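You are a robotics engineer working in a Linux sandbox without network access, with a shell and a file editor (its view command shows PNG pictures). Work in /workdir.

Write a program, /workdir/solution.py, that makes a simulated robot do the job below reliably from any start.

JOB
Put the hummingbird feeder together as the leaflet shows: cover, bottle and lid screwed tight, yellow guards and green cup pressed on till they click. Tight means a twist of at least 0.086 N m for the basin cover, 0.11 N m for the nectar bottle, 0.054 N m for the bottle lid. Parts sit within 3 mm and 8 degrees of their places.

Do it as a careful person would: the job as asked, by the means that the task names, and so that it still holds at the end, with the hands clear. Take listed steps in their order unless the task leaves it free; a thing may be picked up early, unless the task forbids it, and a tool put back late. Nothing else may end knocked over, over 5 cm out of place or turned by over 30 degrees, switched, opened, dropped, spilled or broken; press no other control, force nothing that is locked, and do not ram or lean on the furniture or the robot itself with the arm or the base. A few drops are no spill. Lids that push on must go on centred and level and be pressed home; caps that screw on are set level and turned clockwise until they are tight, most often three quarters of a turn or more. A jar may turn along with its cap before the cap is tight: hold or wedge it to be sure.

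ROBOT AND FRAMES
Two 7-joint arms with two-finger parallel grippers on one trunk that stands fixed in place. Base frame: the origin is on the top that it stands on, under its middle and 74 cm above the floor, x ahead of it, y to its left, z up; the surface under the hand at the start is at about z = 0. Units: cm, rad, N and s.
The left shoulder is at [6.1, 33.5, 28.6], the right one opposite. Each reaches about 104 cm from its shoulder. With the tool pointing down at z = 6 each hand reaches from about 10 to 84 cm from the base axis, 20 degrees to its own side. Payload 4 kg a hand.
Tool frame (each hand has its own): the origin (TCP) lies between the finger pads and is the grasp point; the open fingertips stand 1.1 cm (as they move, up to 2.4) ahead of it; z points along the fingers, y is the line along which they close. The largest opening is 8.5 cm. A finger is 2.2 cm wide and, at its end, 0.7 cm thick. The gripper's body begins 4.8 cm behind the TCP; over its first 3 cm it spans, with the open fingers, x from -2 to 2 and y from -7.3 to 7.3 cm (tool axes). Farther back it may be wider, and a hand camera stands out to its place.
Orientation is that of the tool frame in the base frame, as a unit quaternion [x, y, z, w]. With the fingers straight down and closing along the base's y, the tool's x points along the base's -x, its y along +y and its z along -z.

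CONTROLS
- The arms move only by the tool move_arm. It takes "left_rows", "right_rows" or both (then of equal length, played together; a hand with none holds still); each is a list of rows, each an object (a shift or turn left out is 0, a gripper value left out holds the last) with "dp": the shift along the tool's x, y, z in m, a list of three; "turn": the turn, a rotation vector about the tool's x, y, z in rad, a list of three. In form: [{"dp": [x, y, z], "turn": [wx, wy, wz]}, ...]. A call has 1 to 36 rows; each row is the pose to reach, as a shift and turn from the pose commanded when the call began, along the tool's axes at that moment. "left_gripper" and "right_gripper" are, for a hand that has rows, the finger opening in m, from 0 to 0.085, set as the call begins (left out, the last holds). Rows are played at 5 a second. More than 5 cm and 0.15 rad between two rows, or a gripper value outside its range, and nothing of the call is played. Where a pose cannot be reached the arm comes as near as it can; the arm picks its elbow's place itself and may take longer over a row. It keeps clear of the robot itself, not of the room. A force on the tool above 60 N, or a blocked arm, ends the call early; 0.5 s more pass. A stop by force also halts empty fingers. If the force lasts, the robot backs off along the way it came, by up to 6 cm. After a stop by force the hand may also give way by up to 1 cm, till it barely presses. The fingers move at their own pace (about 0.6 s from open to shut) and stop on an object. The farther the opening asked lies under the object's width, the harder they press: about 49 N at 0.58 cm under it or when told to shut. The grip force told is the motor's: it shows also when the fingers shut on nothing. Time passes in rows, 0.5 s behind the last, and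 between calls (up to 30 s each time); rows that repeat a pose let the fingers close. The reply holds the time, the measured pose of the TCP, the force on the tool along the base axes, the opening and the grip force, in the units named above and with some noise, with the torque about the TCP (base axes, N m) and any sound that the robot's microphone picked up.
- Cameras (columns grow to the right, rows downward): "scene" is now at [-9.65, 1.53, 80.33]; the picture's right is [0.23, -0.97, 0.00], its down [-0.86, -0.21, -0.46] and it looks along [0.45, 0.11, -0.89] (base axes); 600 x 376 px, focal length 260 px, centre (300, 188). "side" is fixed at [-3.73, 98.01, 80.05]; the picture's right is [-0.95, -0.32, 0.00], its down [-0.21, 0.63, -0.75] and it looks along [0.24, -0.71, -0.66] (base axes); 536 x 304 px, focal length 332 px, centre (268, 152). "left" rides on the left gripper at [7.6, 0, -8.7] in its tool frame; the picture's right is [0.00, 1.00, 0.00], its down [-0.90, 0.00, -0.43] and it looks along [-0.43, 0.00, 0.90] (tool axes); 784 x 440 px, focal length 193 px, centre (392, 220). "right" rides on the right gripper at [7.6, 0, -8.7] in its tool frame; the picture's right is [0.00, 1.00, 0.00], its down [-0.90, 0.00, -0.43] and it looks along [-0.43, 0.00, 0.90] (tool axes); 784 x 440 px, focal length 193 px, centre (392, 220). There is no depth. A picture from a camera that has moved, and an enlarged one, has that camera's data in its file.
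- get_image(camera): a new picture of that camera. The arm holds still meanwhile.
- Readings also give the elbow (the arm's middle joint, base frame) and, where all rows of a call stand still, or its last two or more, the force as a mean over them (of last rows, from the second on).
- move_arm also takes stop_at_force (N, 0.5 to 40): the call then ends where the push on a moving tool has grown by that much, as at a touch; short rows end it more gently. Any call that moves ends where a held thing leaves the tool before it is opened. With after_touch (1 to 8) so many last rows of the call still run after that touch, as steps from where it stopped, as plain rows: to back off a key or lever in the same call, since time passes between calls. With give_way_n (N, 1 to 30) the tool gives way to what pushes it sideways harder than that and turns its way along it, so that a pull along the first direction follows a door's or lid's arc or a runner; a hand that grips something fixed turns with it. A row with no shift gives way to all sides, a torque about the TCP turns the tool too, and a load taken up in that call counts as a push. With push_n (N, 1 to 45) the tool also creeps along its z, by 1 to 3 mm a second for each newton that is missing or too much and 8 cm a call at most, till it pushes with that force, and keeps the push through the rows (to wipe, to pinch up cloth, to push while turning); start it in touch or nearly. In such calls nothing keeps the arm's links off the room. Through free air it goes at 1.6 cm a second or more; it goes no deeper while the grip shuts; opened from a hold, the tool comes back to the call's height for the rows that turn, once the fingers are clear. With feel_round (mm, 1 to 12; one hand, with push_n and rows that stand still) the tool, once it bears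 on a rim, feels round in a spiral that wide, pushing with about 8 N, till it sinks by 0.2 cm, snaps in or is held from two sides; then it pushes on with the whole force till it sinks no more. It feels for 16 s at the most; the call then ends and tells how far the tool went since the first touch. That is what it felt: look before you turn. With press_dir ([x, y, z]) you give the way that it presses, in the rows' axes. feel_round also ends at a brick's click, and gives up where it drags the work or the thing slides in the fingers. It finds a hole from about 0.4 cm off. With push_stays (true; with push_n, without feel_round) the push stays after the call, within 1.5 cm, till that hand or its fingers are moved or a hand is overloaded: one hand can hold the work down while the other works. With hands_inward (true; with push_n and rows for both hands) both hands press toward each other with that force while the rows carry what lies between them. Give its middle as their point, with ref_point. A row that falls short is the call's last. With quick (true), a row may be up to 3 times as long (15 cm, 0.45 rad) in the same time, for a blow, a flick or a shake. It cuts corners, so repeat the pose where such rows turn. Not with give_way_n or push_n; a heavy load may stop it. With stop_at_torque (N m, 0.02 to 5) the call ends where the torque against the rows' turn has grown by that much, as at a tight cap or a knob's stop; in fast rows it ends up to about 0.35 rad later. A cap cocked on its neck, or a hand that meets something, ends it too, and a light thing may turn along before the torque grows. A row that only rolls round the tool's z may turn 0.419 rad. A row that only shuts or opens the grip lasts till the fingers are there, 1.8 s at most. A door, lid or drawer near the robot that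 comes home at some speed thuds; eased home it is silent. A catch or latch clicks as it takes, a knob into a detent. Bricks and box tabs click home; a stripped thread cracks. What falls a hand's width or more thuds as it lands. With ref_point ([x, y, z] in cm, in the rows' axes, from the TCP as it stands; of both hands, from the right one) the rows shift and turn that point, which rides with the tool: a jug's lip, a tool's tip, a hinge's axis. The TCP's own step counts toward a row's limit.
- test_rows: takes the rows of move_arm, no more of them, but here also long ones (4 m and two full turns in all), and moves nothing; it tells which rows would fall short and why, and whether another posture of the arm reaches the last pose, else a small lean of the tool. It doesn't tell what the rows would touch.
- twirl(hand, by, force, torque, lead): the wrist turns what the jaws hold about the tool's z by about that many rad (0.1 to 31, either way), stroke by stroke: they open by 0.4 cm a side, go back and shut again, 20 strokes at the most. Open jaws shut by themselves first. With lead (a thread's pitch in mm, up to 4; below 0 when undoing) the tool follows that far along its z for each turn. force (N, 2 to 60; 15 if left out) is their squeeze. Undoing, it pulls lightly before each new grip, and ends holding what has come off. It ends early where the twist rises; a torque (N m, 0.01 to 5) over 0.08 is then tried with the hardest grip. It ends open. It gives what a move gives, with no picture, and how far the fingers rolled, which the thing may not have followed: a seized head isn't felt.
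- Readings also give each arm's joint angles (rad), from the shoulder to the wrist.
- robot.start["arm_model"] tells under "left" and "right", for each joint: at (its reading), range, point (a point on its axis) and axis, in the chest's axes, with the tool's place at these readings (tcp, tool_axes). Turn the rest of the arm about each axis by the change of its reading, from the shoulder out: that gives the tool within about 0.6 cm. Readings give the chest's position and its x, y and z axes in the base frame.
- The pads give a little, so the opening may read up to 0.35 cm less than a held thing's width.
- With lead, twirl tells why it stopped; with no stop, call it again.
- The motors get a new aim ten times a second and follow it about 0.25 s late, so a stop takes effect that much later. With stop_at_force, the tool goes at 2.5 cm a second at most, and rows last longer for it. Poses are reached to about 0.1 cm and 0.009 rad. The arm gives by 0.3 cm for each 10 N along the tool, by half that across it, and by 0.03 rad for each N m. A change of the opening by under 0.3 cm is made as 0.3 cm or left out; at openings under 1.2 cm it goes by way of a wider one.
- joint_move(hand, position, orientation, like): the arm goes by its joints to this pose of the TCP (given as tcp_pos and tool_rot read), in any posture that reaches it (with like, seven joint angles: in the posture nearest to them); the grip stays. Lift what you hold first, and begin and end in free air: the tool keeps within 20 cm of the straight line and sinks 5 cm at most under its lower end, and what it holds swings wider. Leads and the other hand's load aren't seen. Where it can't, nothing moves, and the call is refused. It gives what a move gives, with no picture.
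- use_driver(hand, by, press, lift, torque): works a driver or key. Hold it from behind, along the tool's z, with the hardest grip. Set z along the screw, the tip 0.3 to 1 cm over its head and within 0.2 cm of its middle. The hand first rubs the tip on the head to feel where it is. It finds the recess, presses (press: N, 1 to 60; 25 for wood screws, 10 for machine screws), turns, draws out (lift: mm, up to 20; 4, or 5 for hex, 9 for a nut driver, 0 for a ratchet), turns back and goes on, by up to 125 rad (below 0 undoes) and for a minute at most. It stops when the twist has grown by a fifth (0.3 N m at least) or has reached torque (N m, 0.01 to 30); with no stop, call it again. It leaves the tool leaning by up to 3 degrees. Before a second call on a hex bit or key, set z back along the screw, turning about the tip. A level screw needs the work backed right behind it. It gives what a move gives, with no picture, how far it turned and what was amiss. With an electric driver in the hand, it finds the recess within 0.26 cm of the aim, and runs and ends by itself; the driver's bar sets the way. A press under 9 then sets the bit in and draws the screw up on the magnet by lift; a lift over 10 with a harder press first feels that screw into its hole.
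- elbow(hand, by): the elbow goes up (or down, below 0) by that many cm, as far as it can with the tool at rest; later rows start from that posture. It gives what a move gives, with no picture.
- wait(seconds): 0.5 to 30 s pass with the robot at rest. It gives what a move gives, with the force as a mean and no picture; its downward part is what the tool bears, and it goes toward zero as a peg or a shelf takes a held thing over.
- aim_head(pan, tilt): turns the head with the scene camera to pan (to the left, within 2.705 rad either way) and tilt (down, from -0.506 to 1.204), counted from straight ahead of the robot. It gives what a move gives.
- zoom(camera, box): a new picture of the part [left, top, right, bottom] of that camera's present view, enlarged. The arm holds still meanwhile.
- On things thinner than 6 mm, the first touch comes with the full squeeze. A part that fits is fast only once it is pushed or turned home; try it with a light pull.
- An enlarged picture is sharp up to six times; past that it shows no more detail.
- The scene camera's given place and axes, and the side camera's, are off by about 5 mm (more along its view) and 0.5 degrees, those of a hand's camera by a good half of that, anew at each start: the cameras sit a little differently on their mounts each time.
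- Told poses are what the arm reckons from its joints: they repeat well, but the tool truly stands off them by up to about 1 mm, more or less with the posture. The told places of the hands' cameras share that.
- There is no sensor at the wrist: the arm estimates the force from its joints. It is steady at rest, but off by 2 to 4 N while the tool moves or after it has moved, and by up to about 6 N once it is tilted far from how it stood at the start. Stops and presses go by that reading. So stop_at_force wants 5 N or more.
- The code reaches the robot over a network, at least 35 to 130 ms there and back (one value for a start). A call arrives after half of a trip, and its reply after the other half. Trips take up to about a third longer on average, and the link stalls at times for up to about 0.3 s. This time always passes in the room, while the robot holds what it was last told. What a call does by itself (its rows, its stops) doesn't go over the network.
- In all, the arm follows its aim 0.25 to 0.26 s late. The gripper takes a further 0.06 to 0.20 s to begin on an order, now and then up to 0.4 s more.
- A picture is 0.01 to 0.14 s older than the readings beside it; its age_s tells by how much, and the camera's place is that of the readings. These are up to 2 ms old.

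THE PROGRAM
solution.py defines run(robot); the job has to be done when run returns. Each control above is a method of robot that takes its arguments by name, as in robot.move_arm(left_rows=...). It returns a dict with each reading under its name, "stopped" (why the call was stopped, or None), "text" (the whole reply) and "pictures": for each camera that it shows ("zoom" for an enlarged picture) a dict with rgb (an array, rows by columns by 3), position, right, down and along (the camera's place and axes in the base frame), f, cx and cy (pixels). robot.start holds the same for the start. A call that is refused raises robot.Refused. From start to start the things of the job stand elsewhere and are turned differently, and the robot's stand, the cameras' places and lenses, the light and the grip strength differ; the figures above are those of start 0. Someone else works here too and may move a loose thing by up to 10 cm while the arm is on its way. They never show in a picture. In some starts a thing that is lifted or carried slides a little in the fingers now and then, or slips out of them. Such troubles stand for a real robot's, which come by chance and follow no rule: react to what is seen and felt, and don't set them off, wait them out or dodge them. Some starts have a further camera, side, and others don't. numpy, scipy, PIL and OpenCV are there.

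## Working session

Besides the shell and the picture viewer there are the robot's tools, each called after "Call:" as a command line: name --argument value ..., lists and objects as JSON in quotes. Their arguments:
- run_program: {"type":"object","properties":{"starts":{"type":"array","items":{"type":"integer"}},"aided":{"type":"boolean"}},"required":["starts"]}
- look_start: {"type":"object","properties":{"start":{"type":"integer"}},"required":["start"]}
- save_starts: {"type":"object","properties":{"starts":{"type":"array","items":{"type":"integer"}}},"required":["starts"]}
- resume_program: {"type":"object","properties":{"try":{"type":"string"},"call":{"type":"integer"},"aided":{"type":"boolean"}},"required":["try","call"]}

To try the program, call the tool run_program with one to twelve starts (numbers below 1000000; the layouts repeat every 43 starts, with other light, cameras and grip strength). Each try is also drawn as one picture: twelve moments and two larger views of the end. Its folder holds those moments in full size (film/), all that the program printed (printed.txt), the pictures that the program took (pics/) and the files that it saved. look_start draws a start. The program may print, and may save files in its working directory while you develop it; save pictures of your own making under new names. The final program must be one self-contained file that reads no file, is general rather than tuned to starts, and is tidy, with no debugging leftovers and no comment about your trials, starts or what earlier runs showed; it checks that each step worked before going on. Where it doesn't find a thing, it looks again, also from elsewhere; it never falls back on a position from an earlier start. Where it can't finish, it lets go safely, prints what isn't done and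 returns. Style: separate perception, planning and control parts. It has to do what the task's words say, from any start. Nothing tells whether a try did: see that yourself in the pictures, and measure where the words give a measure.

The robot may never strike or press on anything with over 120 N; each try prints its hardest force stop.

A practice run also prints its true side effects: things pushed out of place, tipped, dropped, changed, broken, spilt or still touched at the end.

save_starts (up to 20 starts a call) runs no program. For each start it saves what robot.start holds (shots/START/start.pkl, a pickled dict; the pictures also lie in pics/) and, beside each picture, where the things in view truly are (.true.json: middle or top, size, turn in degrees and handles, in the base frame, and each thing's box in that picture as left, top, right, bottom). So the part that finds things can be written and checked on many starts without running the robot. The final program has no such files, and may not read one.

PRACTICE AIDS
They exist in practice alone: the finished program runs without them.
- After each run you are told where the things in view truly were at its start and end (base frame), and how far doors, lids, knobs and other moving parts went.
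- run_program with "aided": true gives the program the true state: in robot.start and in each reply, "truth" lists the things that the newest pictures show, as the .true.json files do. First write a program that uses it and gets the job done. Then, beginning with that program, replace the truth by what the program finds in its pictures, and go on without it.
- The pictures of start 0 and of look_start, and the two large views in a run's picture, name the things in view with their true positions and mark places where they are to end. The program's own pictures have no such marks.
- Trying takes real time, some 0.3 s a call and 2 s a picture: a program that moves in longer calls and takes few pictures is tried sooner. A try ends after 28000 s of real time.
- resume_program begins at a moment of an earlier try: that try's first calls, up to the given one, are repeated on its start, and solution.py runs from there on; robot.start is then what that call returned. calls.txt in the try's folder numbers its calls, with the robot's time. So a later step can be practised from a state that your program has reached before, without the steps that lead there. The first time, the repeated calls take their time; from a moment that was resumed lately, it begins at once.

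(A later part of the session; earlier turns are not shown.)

```bash
cd /workdir && cat src/60_job.py; cat dev/log.py dev/replay.py dev/mkresume.py dev/show.sh dev/off.py dev/ed.py dev/build.sh
```

```text
# ======================================================================================
# Control: putting the feeder together
# ======================================================================================

ATTEMPTS = 6
# With this push the basin holds on the table against well over the twist asked for.
SCREW_PUSH = {COVER: 15, BOTTLE: 15, LID: 12}
# The elbow swings out as the tool rolls, so a stroke goes only this far forward and back.
ROLL_SPAN = {1: 3.6, -1: 1.3}
PRESS_FORCES = (16, 22, 29, 36)


class Assembler(Handler):
    """Puts the parts onto the feeder and checks each."""

    @property
    def underside(self):
        return (self.arm.pose @ inverse(self.grasp))[2, 3]

    def at_height(self, tool, height):
        return shift(z=height - (tool @ inverse(self.grasp))[2, 3]) @ tool

    def begin(self):
        for hand in HANDS:
            self.eyes.calibrate(hand)
        self.scene.outline_area(*[arm.reading(name) for arm in self.arms.values() for name in ("tcp_pos", "elbow")])
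        self.park(*HANDS)
        self.scene.area = None
        self.search()

    def choose_loose(self, kind):
        if not self.scene.loose(kind):
            self.search()
        if not self.scene.loose(kind):
            raise Trouble(f"the {kind.name} is nowhere to be seen")
        return min(self.scene.loose(kind), key=lambda thing: norm(thing.place - self.arm.pose[:3, 3]))

    def place_basin(self):
        basin = self.choose_loose(BASIN)
        move = self.take(basin, lambda: self.planner.clear_basin(basin))
        if move:
            self.set_down(move.goal)
        else:
            self.visit(basin)
        self.scene.mounted.append(basin)

    def look_at_feeder(self, radius=7.5):
        scene = self.scene
        return self.eyes.look(self.arm.hand, scene.site + 2 * UP, radius, 5)

    def line_up(self):
        """Brings the held part beside its seat, measures both in one picture, and returns the
        tool's pose with the part over the seat, at the table's level."""
        arm, scene = self.arm, self.scene
        thing = scene.held
        fitting = FITTINGS[thing.kind]
        for _ in range(4):
            tool = self.planner.delivery(arm.hand, thing, self.grasp, scene.seats(thing.kind), fitting, arm.opening)
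            if tool is None:
                raise Trouble(f"the {thing.kind.name} can't be held over the feeder")
            seat = (tool @ inverse(self.grasp))[:3, 3]
            if fitting.rim > 10:
                self.sight_feeder(tool @ inverse(self.grasp) @ turn(z=np.pi) @ self.grasp)
            other_side = scene.site
            self.sight_feeder(tool)
            if fitting.rim > 10:
                scene.carry_feeder(shift(*(other_side - scene.site) / 2))
            now = min(scene.seats(thing.kind), key=lambda place: norm(place - seat))
            if norm(now - seat) < 2 and norm(other_side - scene.site) < 2:
                return over_seat(now, self.grasp, yaw_of(tool))
        raise Trouble("the feeder doesn't stay in place")

    def sight_feeder(self, tool):
        scene, thing = self.scene, self.scene.held
        fitting = FITTINGS[thing.kind]
        self.travel(shift(z=fitting.rim + LOOK_GAP) @ tool @ shift(x=-fitting.aside))
        middle = scene.site
        space = [lathe((7, 1.5), (6, 6.5), at=middle), apply(thing.pose, thing.kind.surface)]
        view = self.eyes.view_of(self.arm.hand, self.eyes.zoom_on(self.arm.hand, apply(inverse(self.arm.pose), np.vstack(space))))
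        if not scene.track_feeder(view.without([thing], 0.01)):
            view = self.eyes.look(self.arm.hand, middle, 22)
            if not scene.track_feeder(view.without([thing], 0.01)):
                raise Trouble("the feeder is not where it was")
        red = [t for t in scene.mounted if t.kind.layers[0][0] == thing.kind.layers[0][0] == "red"]
        if not self.check_grasp(view.without(red, 0.004)):
            raise Trouble(f"the {thing.kind.name} doesn't show between the fingers")
        if tilt_of(self.grasp @ turn(x=np.pi)) > 0.06:
            raise Trouble(f"the {thing.kind.name} has tipped in the fingers")

    def insert(self, tool):
        """Lowers the held part until it has found its way onto the feeder."""
        arm, kind = self.arm, self.scene.held.kind
        fitting = FITTINGS[kind]
        arm.glide(self.at_height(tool, fitting.rim + LOOK_GAP))
        arm.settle(self.at_height(tool, fitting.rim + 0.35), inverse(self.grasp)[2, 3])
        if kind is SEAL:
            return self.slip_seal_on()
        arm.feel_to(self.at_height(arm.pose, fitting.landing), 0.2, 6)
        if self.underside > fitting.landing + 0.25:
            arm.stay(4, push_n=9, **({"feel_round": fitting.feel} if fitting.feel else {}))
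            arm.ease_off()
        if self.underside > fitting.landing + 0.25:
            arm.glide(self.at_height(tool, fitting.rim + LOOK_GAP), 0.6)
            raise Trouble(f"the {kind.name} doesn't find its way onto the feeder")

    def slip_seal_on(self):
        """Rests the squeezed seal on the neck and lets it spring round as it goes down."""
        arm = self.arm
        arm.glide(self.at_height(arm.pose, FITTINGS[SEAL].rim - 0.15), 0.25)
        arm.play(np.outer(0.07 * np.arange(1, 5), np.eye(6)[2]), opening=3.45)
        arm.feel_to(self.at_height(arm.pose, SEAL.seat + 0.45), 0.2, 5)
        if self.underside > SEAL.seat + 0.8:
            arm.stay(3, push_n=8, feel_round=2)
            arm.ease_off()

    def press_home(self, clicks):
        for force in PRESS_FORCES:
            if self.link.clicks == clicks:
                self.arm.stay(5, push_n=force)
        self.arm.ease_off()
        if self.link.clicks == clicks:
            raise Trouble(f"the {self.scene.held.kind.name} doesn't click")

    def screw_home(self):
        """Turns the held part until the whole feeder turns along against the table's friction."""
        arm, scene = self.arm, self.scene
        thing = scene.held
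        kind, left, rolled = thing.kind, FITTINGS[thing.kind].thread, 0.0

        def room(way):
            return min(arm.kinematics.roll_room(arm.joints, way), ROLL_SPAN[way] - way * rolled)

        for _ in range(12):
            stroke = min(room(1), max(left, 0) + 0.6)
            arm.roll(stroke, 0.2, pause=2, push_n=SCREW_PUSH[kind], stop_at_torque=0.8)
            arm.ease_off()
            left, rolled = left - stroke, rolled + stroke
            thing.pose = arm.pose @ inverse(self.grasp)
            scene.mounted.append(thing)
            turned = scene.track_ring(self.look_at_feeder(9.5))
            scene.mounted.remove(thing)
            if turned is not None and abs(turned) > 0.15 and self.underside < kind.seat + 0.2:
                return
            if room(1) < min(max(left, 0) + 0.6, 2):
                arm.grip(opening_for(kind))
                arm.glide(over_seat(thing.place, self.grasp @ shift(*inverse(self.grasp)[:2, 3]), yaw_of(arm.pose)))
                stroke = min(room(-1), max(left, 0) + 1.5)
                arm.roll(-stroke, 0.35)
                rolled -= stroke
                self.squeeze(kind)
                self.grasp = inverse(thing.pose) @ arm.pose
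        raise Trouble(f"the {kind.name} doesn't get tight")

    def mount(self, kind):
        scene, fitting = self.scene, FITTINGS[kind]
        if not scene.held:
            self.fetch(self.choose_loose(kind))
        thing, clicks = scene.held, self.link.clicks
        self.insert(self.line_up())
        if fitting.clicks:
            self.press_home(clicks)
        if fitting.thread:
            self.screw_home()
        self.let_go(4.5)
        thing.pose = standing(thing.place, yaw_of(thing.pose), kind.seat)
        self.inspect(thing)

    def inspect(self, thing):
        """Checks that a part sits in its place on the feeder, and takes it in."""
        scene, kind = self.scene, thing.kind
        view = self.look_at_feeder(9.5 if kind is RING else 7.5)
        if kind in (COVER, BOTTLE, LID):
            scene.add_to_feeder(thing)
            scene.track_feeder(view.without([thing] * (kind is not COVER)), turned=True)
            return
        scene.track_feeder(view.without([thing] * (kind is not RING)))
        seat = min(scene.seats(kind), key=lambda place: norm(place - thing.place))
        found = fit_resting(view, kind, standing(seat, yaw_of(thing.pose), kind.seat), 0.5)
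        thing.pose = found.pose
        if found.score < GOOD_SCORE or norm((found.place - seat)[:2]) > 0.3:
            scene.things.remove(thing)
            raise Trouble(f"the {kind.name} doesn't sit in its place")
        scene.add_to_feeder(thing)

    def persist(self, step, *arguments):
        """Tries a step again, with the hand emptied every other time, until it works."""
        for attempt in range(ATTEMPTS):
            try:
                if attempt % 2 == 0 and self.scene.held:
                    self.put_away()
                return step(*arguments)
            except Trouble as trouble:
                last = trouble
        raise last

    def withdraw(self):
        if self.scene.held:
            self.put_away()
        self.park(*HANDS)


def run(robot):
    assembler = Assembler(Link(robot))
    try:
        assembler.persist(assembler.begin)
        assembler.persist(assembler.place_basin)
        for kind in FITTINGS:
            while len(assembler.scene.fitted(kind)) < kind.count:
                assembler.persist(assembler.mount, kind)
    except Trouble as trouble:
        undone = [kind.name for kind in FITTINGS if len(assembler.scene.fitted(kind)) < kind.count]
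        print(f"Not done: {', '.join(undone)}; {trouble}.")
    try:
        assembler.persist(assembler.withdraw)
    except Trouble as trouble:
        print(f"The hands are not clear: {trouble}.")
# ---- dev logging (not part of the final program) ----
import time as _time, functools as _ft, traceback as _tb
np.set_printoptions(precision=2, suppress=True, linewidth=200)
_L = {'link': None, 'n': 0, 'depth': 0, 'inupd': 0}
def _say(*a):
    l = _L['link']
    print('%4d %6.1f' % (_L['n'], l.readings['t'] if l else 0), ' ' * _L['depth'], *a, flush=True)
def _truth(name, near):
    c = [t for t in _L['link'].readings.get('truth', []) if t['name'] == name]
    if not c: return ''
    t = min(c, key=lambda t: norm(np.array(t['centre'][:2]) - near[:2]))
    return 'TRUE %s y%s t%s z%s' % (t['centre'][:2], t['yaw'], t['tilt'], t['foot_top_z'])
def _th(t): return '%s %s z%.2f y%.0f t%.1f s%.2f %s' % (t.kind.name.split()[-1], t.middle[:2], t.place[2], np.degrees(yaw_of(t.pose)), np.degrees(tilt_of(t.pose)), t.score, _truth(t.kind.name, t.middle))
def _fmt(v):
    if isinstance(v, Thing): return _th(v)
    if isinstance(v, Kind): return v.name
    if isinstance(v, Move): return 'Move(%s c%.1f lean%.0f goal %s)' % (v.hand, v.cost, np.degrees(lean_of(v.grasp)), None if v.goal is None else v.goal[:3, 3])
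    if isinstance(v, np.ndarray) and v.shape == (4, 4): return 'P(%s y%.0f)' % (v[:3, 3], np.degrees(yaw_of(v)))
    if isinstance(v, (list, tuple)) and v and isinstance(v[0], Thing): return '\n        '.join([''] + [_th(t) for t in v])
    if isinstance(v, (View, Arm)) or callable(v): return ''
    if isinstance(v, float): return '%.2f' % v
    return str(v)
def _wrap(owner, name, pre=True, post=True, extra=None):
    f = getattr(owner, name) if owner else globals()[name]
    @_ft.wraps(f)
    def g(*a, **k):
        args = a[1:] if owner else a
        if pre: _say('>', name, *[_fmt(v) for v in args]); _L['depth'] += 1
        t0 = _time.process_time()
        if name == 'update': _L['inupd'] = 1
        try: r = f(*a, **k)
        except Trouble as e:
            if not getattr(e, 'said', 0): _say('!! TROUBLE', name, e); e.said = 1; _L.setdefault('troubles', []).append('%d %s' % (_L['n'], e))
            raise
        finally:
            if pre: _L['depth'] -= 1
            if name == 'update': _L['inupd'] = 0
        if post and not (name == 'seek' and (not r or _L['inupd'])): _say('<', name, _fmt(r), extra(a, r) if extra else '', '(%.1fs cpu)' % (_time.process_time() - t0) if _time.process_time() - t0 > 1 else '')
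        return r
    setattr(owner, name, g) if owner else globals().__setitem__(name, g)
_call = Link.call
def _lcall(self, control, **k):
    _L['link'] = self; _L['n'] += 1
    try: r = _call(self, control, **k)
    except Trouble as e: _say('REFUSED', e); raise
    for h in HANDS:
        if h + '_rows' in k or (control == 'joint_move' and k['hand'] == h):
            o = {a.replace(h + '_', ''): round(b, 4) for a, b in k.items() if a not in (h + '_rows', 'position', 'orientation', 'like', 'hand')}
            skip = ('t:', 'left_', 'right_', 'chest', 'head', 'left joints allow', 'right joints allow')
            s = ' | '.join(l for l in r['text'].split('\n') if l and not l.startswith(skip))
            _say('  .', h[0], 'J' if control == 'joint_move' else '%dr' % len(k[h + '_rows']), o or '', r[h + '_tcp_pos'], 'F', r[h + '_ft_force'], 'Tz', r[h + '_torque'][2], 'w', r[h + '_grip_width'], 'g', r[h + '_grasp_force'], 'q3,7', r[h + '_joint angles'][2], r[h + '_joint angles'][6], s[:170])
    return r
Link.call = _lcall
for _n in ('mount', 'fetch', 'set_down', 'put_away', 'search', 'visit', 'close_on', 'insert', 'press_home', 'screw_home', 'sight_feeder', 'confirm', 'lose'): _wrap(Assembler, _n, post=False)
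_wrap(Assembler, 'inspect', extra=lambda a, r: _th(a[1]))
_wrap(Assembler, 'line_up')
_wrap(Scene, 'seek', pre=False)
_wrap(Scene, 'update', pre=False, extra=lambda a, r: 'missing %s' % [k.name for k in a[0].missing()])
_wrap(Scene, 'track_feeder', pre=False, extra=lambda a, r: _th((a[0].fitted(COVER) or a[0].mounted)[0]) + ' score %.2f' % getattr(a[0], 'feeder_score', 0))
_wrap(Scene, 'track_ring', pre=False, extra=lambda a, r: _th(a[0].fitted(RING)[0]))
_wrap(Planner, 'next_move', pre=False); _wrap(Planner, 'clear_basin', pre=False)
_wrap(None, 'fit_held', pre=False, extra=lambda a, r: 'in tool %s was %s rot %s' % ((inverse(a[2]) @ r.pose)[:3, 3], inverse(a[3])[:3, 3], np.degrees(rotation_vector(inverse(a[2]) @ r.pose @ a[3]))))
_wrap(None, 'fit_pads', pre=False); _wrap(None, 'find_leaflet', pre=False)
import pickle as _pk
_L['zooms'] = 0; _L['views'] = 0
_zoom = Eyes.zoom
def _lzoom(self, *a): _L['zooms'] += 1; return _zoom(self, *a)
Eyes.zoom = _lzoom
_view_of = Eyes.view_of
def _lview(self, camera, picture):
    v = _view_of(self, camera, picture); sc = self.scene; A = _L['asm']
    d = dict(n=_L['n'], camera=camera, last_zoom=_L['zooms'], shape=v.clear.shape, place=v.place, axes=v.axes, focal=v.focal, centre=v.centre,
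             clear=cv2.imencode('.png', v.clear)[1], things=[(t.kind.name, t.pose.copy(), t.score) for t in sc.things], mounted=[sc.things.index(t) for t in sc.mounted if t in sc.things],
             held=sc.things.index(sc.held) if sc.held else None, leaflet=sc.leaflet, area=sc.area, shoulders=sc.shoulders, grasp=A.grasp, mounts=self.mounts, width=A.width, hand=A.arm.hand,
             arms={h: (a.pose, a.joints, a.opening) for h, a in self.arms.items()}, truth=_L['link'].readings.get('truth'))
    with open('views.pkl', 'ab') as f: _pk.dump(d, f)
    return v
Eyes.view_of = _lview
_init = Assembler.__init__
def _linit(self, link):
    _L['asm'] = self; _init(self, link)
    s = dict(link.readings); s['pictures'] = {c: {**p, 'rgb': p['rgb'].shape} for c, p in s['pictures'].items()}
    _pk.dump(s, open('start_small.pkl', 'wb'))
Assembler.__init__ = _linit
_run = run
def run(robot):
    try: _run(robot)
    except Exception: print(_tb.format_exc()[-1500:])
    print('\n'.join([' ' * 150] * 20)); print('TROUBLES', _L.get('troubles', [])[:12]); print('END calls', _L['n'], 't', _L['link'].readings['t'], 'mounted', len(_L['asm'].scene.mounted))
import sys; sys.path.insert(0,'dev')
from off import *
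NAMES={k.name:k for k in KINDS}
def rundir(r): return glob.glob('runs/%03d_*'%int(r))[0]
@__import__('functools').lru_cache(None)
def records(r):
    out=[]
    with open(glob.glob(rundir(r)+'/**/views.pkl',recursive=True)[0],'rb') as f:
        while True:
            try: out.append(pickle.load(f))
            except EOFError: return out
def restore(r,d):
    """view, scene of a record"""
    Z=sorted(glob.glob(rundir(r)+'/pics/*_zoom.png'),key=lambda f:int(f.split('/')[-1].split('_')[0])); k=d['last_zoom']+len(Z)-records(r)[-1]['last_zoom']
    p=load(Z[k-1])
    if p['rgb'].shape[:2]!=d['shape']:
        t=[load(f)['rgb'] for f in Z[k-4:k]]; p['rgb']=np.vstack([np.hstack(t[:2]),np.hstack(t[2:])])
    v=View(p); v.place,v.axes,v.focal,v.centre=d['place'],d['axes'],d['focal'],d['centre']; v.clear=cv2.imdecode(d['clear'],0)
    sc=Scene(d['shoulders']); sc.things=[Thing(NAMES[n],P,s) for n,P,s in d['things']]; sc.mounted=[sc.things[i] for i in d['mounted']]
    sc.held=None if d['held'] is None else sc.things[d['held']]; sc.leaflet,sc.area=d['leaflet'],d['area']
    return v,sc
def at(r,n):
    d=[d for d in records(r) if d['n']<=n][-1]; return (*restore(r,d),d)
def draw(v,things,scale=1):
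    im=overlay(v,[(t.kind.layers,t.pose) for t in things],scale)
    m=cv2.resize(v.clear,None,fx=scale,fy=scale,interpolation=cv2.INTER_NEAREST)==0
    im[m]=(im[m]*0.75+np.array([0,50,0])*0.8).astype(np.uint8); return im
if __name__=='__main__':
    r=sys.argv[1]; ims=[]; ns=[int(a) for a in sys.argv[4:]]
    for n in ns:
        v,sc,d=at(r,n); im=draw(v,sc.things); ims.append(cv2.resize(im,(784,int(784*im.shape[0]/im.shape[1])),interpolation=cv2.INTER_AREA))
    montage(ims,int(sys.argv[2]),'view/m.png',float(sys.argv[3]),labels=ns)
"""mkresume.py RUN CALL [extra.py]: solution.py that goes on from the state recorded at that call."""
import sys,subprocess,base64,zlib; sys.path.insert(0,'dev')
from replay import *
r,n=sys.argv[1],int(sys.argv[2])
R=records(r); d=dict([d for d in R if d['n']<=n][-1]); later=[x for x in R if x['n']>n]
if later and not later[0]['held'] is not None and d['held'] is None: d.update({k:later[0][k] for k in ('things','mounted')})
d.pop('clear'); d.pop('truth')
f=glob.glob(rundir(r)+'/**/start_small.pkl',recursive=True)
if f: s=pickle.load(open(f[0],'rb'))
else:
    s=start(int(rundir(r).split('start')[1])%43); s['pictures']={c:{**p,'rgb':p['rgb'].shape} for c,p in s['pictures'].items()}
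    d.update(mounts={'left':np.array([7.71,-0.051,-9.021]),'right':np.array([7.499,-0.278,-8.808])},width=None,hand='left')
s.pop('truth',None)
def plain(x):
    if isinstance(x,np.ndarray): return x.tolist()
    if isinstance(x,np.generic): return x.item()
    if isinstance(x,dict): return {k:plain(v) for k,v in x.items()}
    if isinstance(x,(list,tuple)): return [plain(v) for v in x]
    return x
open('dev/_resume.py','w').write('''
_S, _D = %r, %r
_linit2 = Assembler.__init__
def _rinit(self, link):
    link.readings = {**_S, 'pictures': {c: {**p, 'rgb': np.zeros(p['rgb'], np.uint8)} for c, p in _S['pictures'].items()}}
    _linit2(self, link); _L['n'] = %d
    link.call('wait', seconds=0.5); sc = self.scene; N = {k.name: k for k in KINDS}
    sc.things = [Thing(N[n], np.array(P), s) for n, P, s in _D['things']]; sc.mounted = [sc.things[i] for i in _D['mounted']]
    sc.leaflet, sc.area = np.array(_D['leaflet']), np.array(_D['area']); self.eyes.mounts = {h: np.array(m) for h, m in _D['mounts'].items()}
    self.arm = self.arms[_D['hand']]
    if _D['held'] is not None: sc.held, self.grasp, self.width = sc.things[_D['held']], np.array(_D['grasp']), _D['width']
Assembler.__init__ = _rinit
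Assembler.begin = lambda self: None
_pb = Assembler.place_basin
Assembler.place_basin = lambda self: None if self.scene.mounted else _pb(self)
'''%(plain(s),plain(d),n))
subprocess.run(['dev/build.sh','dev/log.py','dev/_resume.py',*sys.argv[3:]])
print(rundir(r), 'mounted',len(d['mounted']),'held',d['held'])
#!/bin/bash
# show.sh run from to  : log lines of calls from..to
f=$(ls -d /workdir/runs/$(printf %03d $1)_*)/printed.txt
awk -v a=$2 -v b=$3 '{ if ($1 ~ /^[0-9]+$/) n=$1; if (n>=a && n<=b && NF) print }' $f | sed -E 's/  +/ /g; s/stopped in row/stop r/; s/the commanded pose is now the measured one//; s/\(left hand\)|\(right hand\)//' | cut -c1-${4:-200}
import sys,time,json,glob,pickle; sys.path.insert(0,'dev')
from sol import *; from pic import load; from layouts import truth; from montage import montage
def pose_of(r,h):
    T=shift(*r[h+'_tcp_pos']); T[:3,:3]=Rotation.from_quat(r[h+'_tool_rot']).as_matrix(); return T
def campose(p):
    T=shift(*p['position']); T[:3,:3]=Rotation.from_matrix(np.column_stack([p['right'],p['down'],p['along']])).as_matrix(); return T
def start(s): return pickle.load(open(f'shots/{s}/start.pkl','rb'))
MOUNT=np.mean([inverse(pose_of(start(s),h))@campose(start(s)['pictures'][h]) for s in range(10) for h in HANDS],0)
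def tool_of(p): return campose(p)@inverse(MOUNT)
def overlay(view,items,scale=1,gamma=0.7):
    im=np.uint8(255*(view.rgb[:,:,::-1]/255)**gamma).copy()
    im=cv2.resize(im,None,fx=scale,fy=scale,interpolation=cv2.INTER_CUBIC)
    for layers,pose in items:
        for tone,pieces in layers:
            P,N,s=view.outline(pieces,pose)
            for p in view.project(P): cv2.circle(im,tuple(np.int32(((p+.5)*scale-.5)*8)),6,(255,255,0),-1,shift=3)
    return im
def sub(f,a,b,n=1):
    f=f if '/' in f else [g for g in __import__('glob').glob('/workdir/src/%s*.py'%f)][0]
    s=open(f).read(); assert s.count(a)>=1,(f,a); assert n==0 or s.count(a)==1,('many',f,a); open(f,'w').write(s.replace(a,b))
#!/bin/bash
cd /workdir; cat src/*.py > solution.py; cp solution.py dev/sol.py
if [ -n "$1" ]; then printf '\n\n' >> solution.py; cat "$@" >> solution.py; fi
python3 -m py_compile solution.py
```

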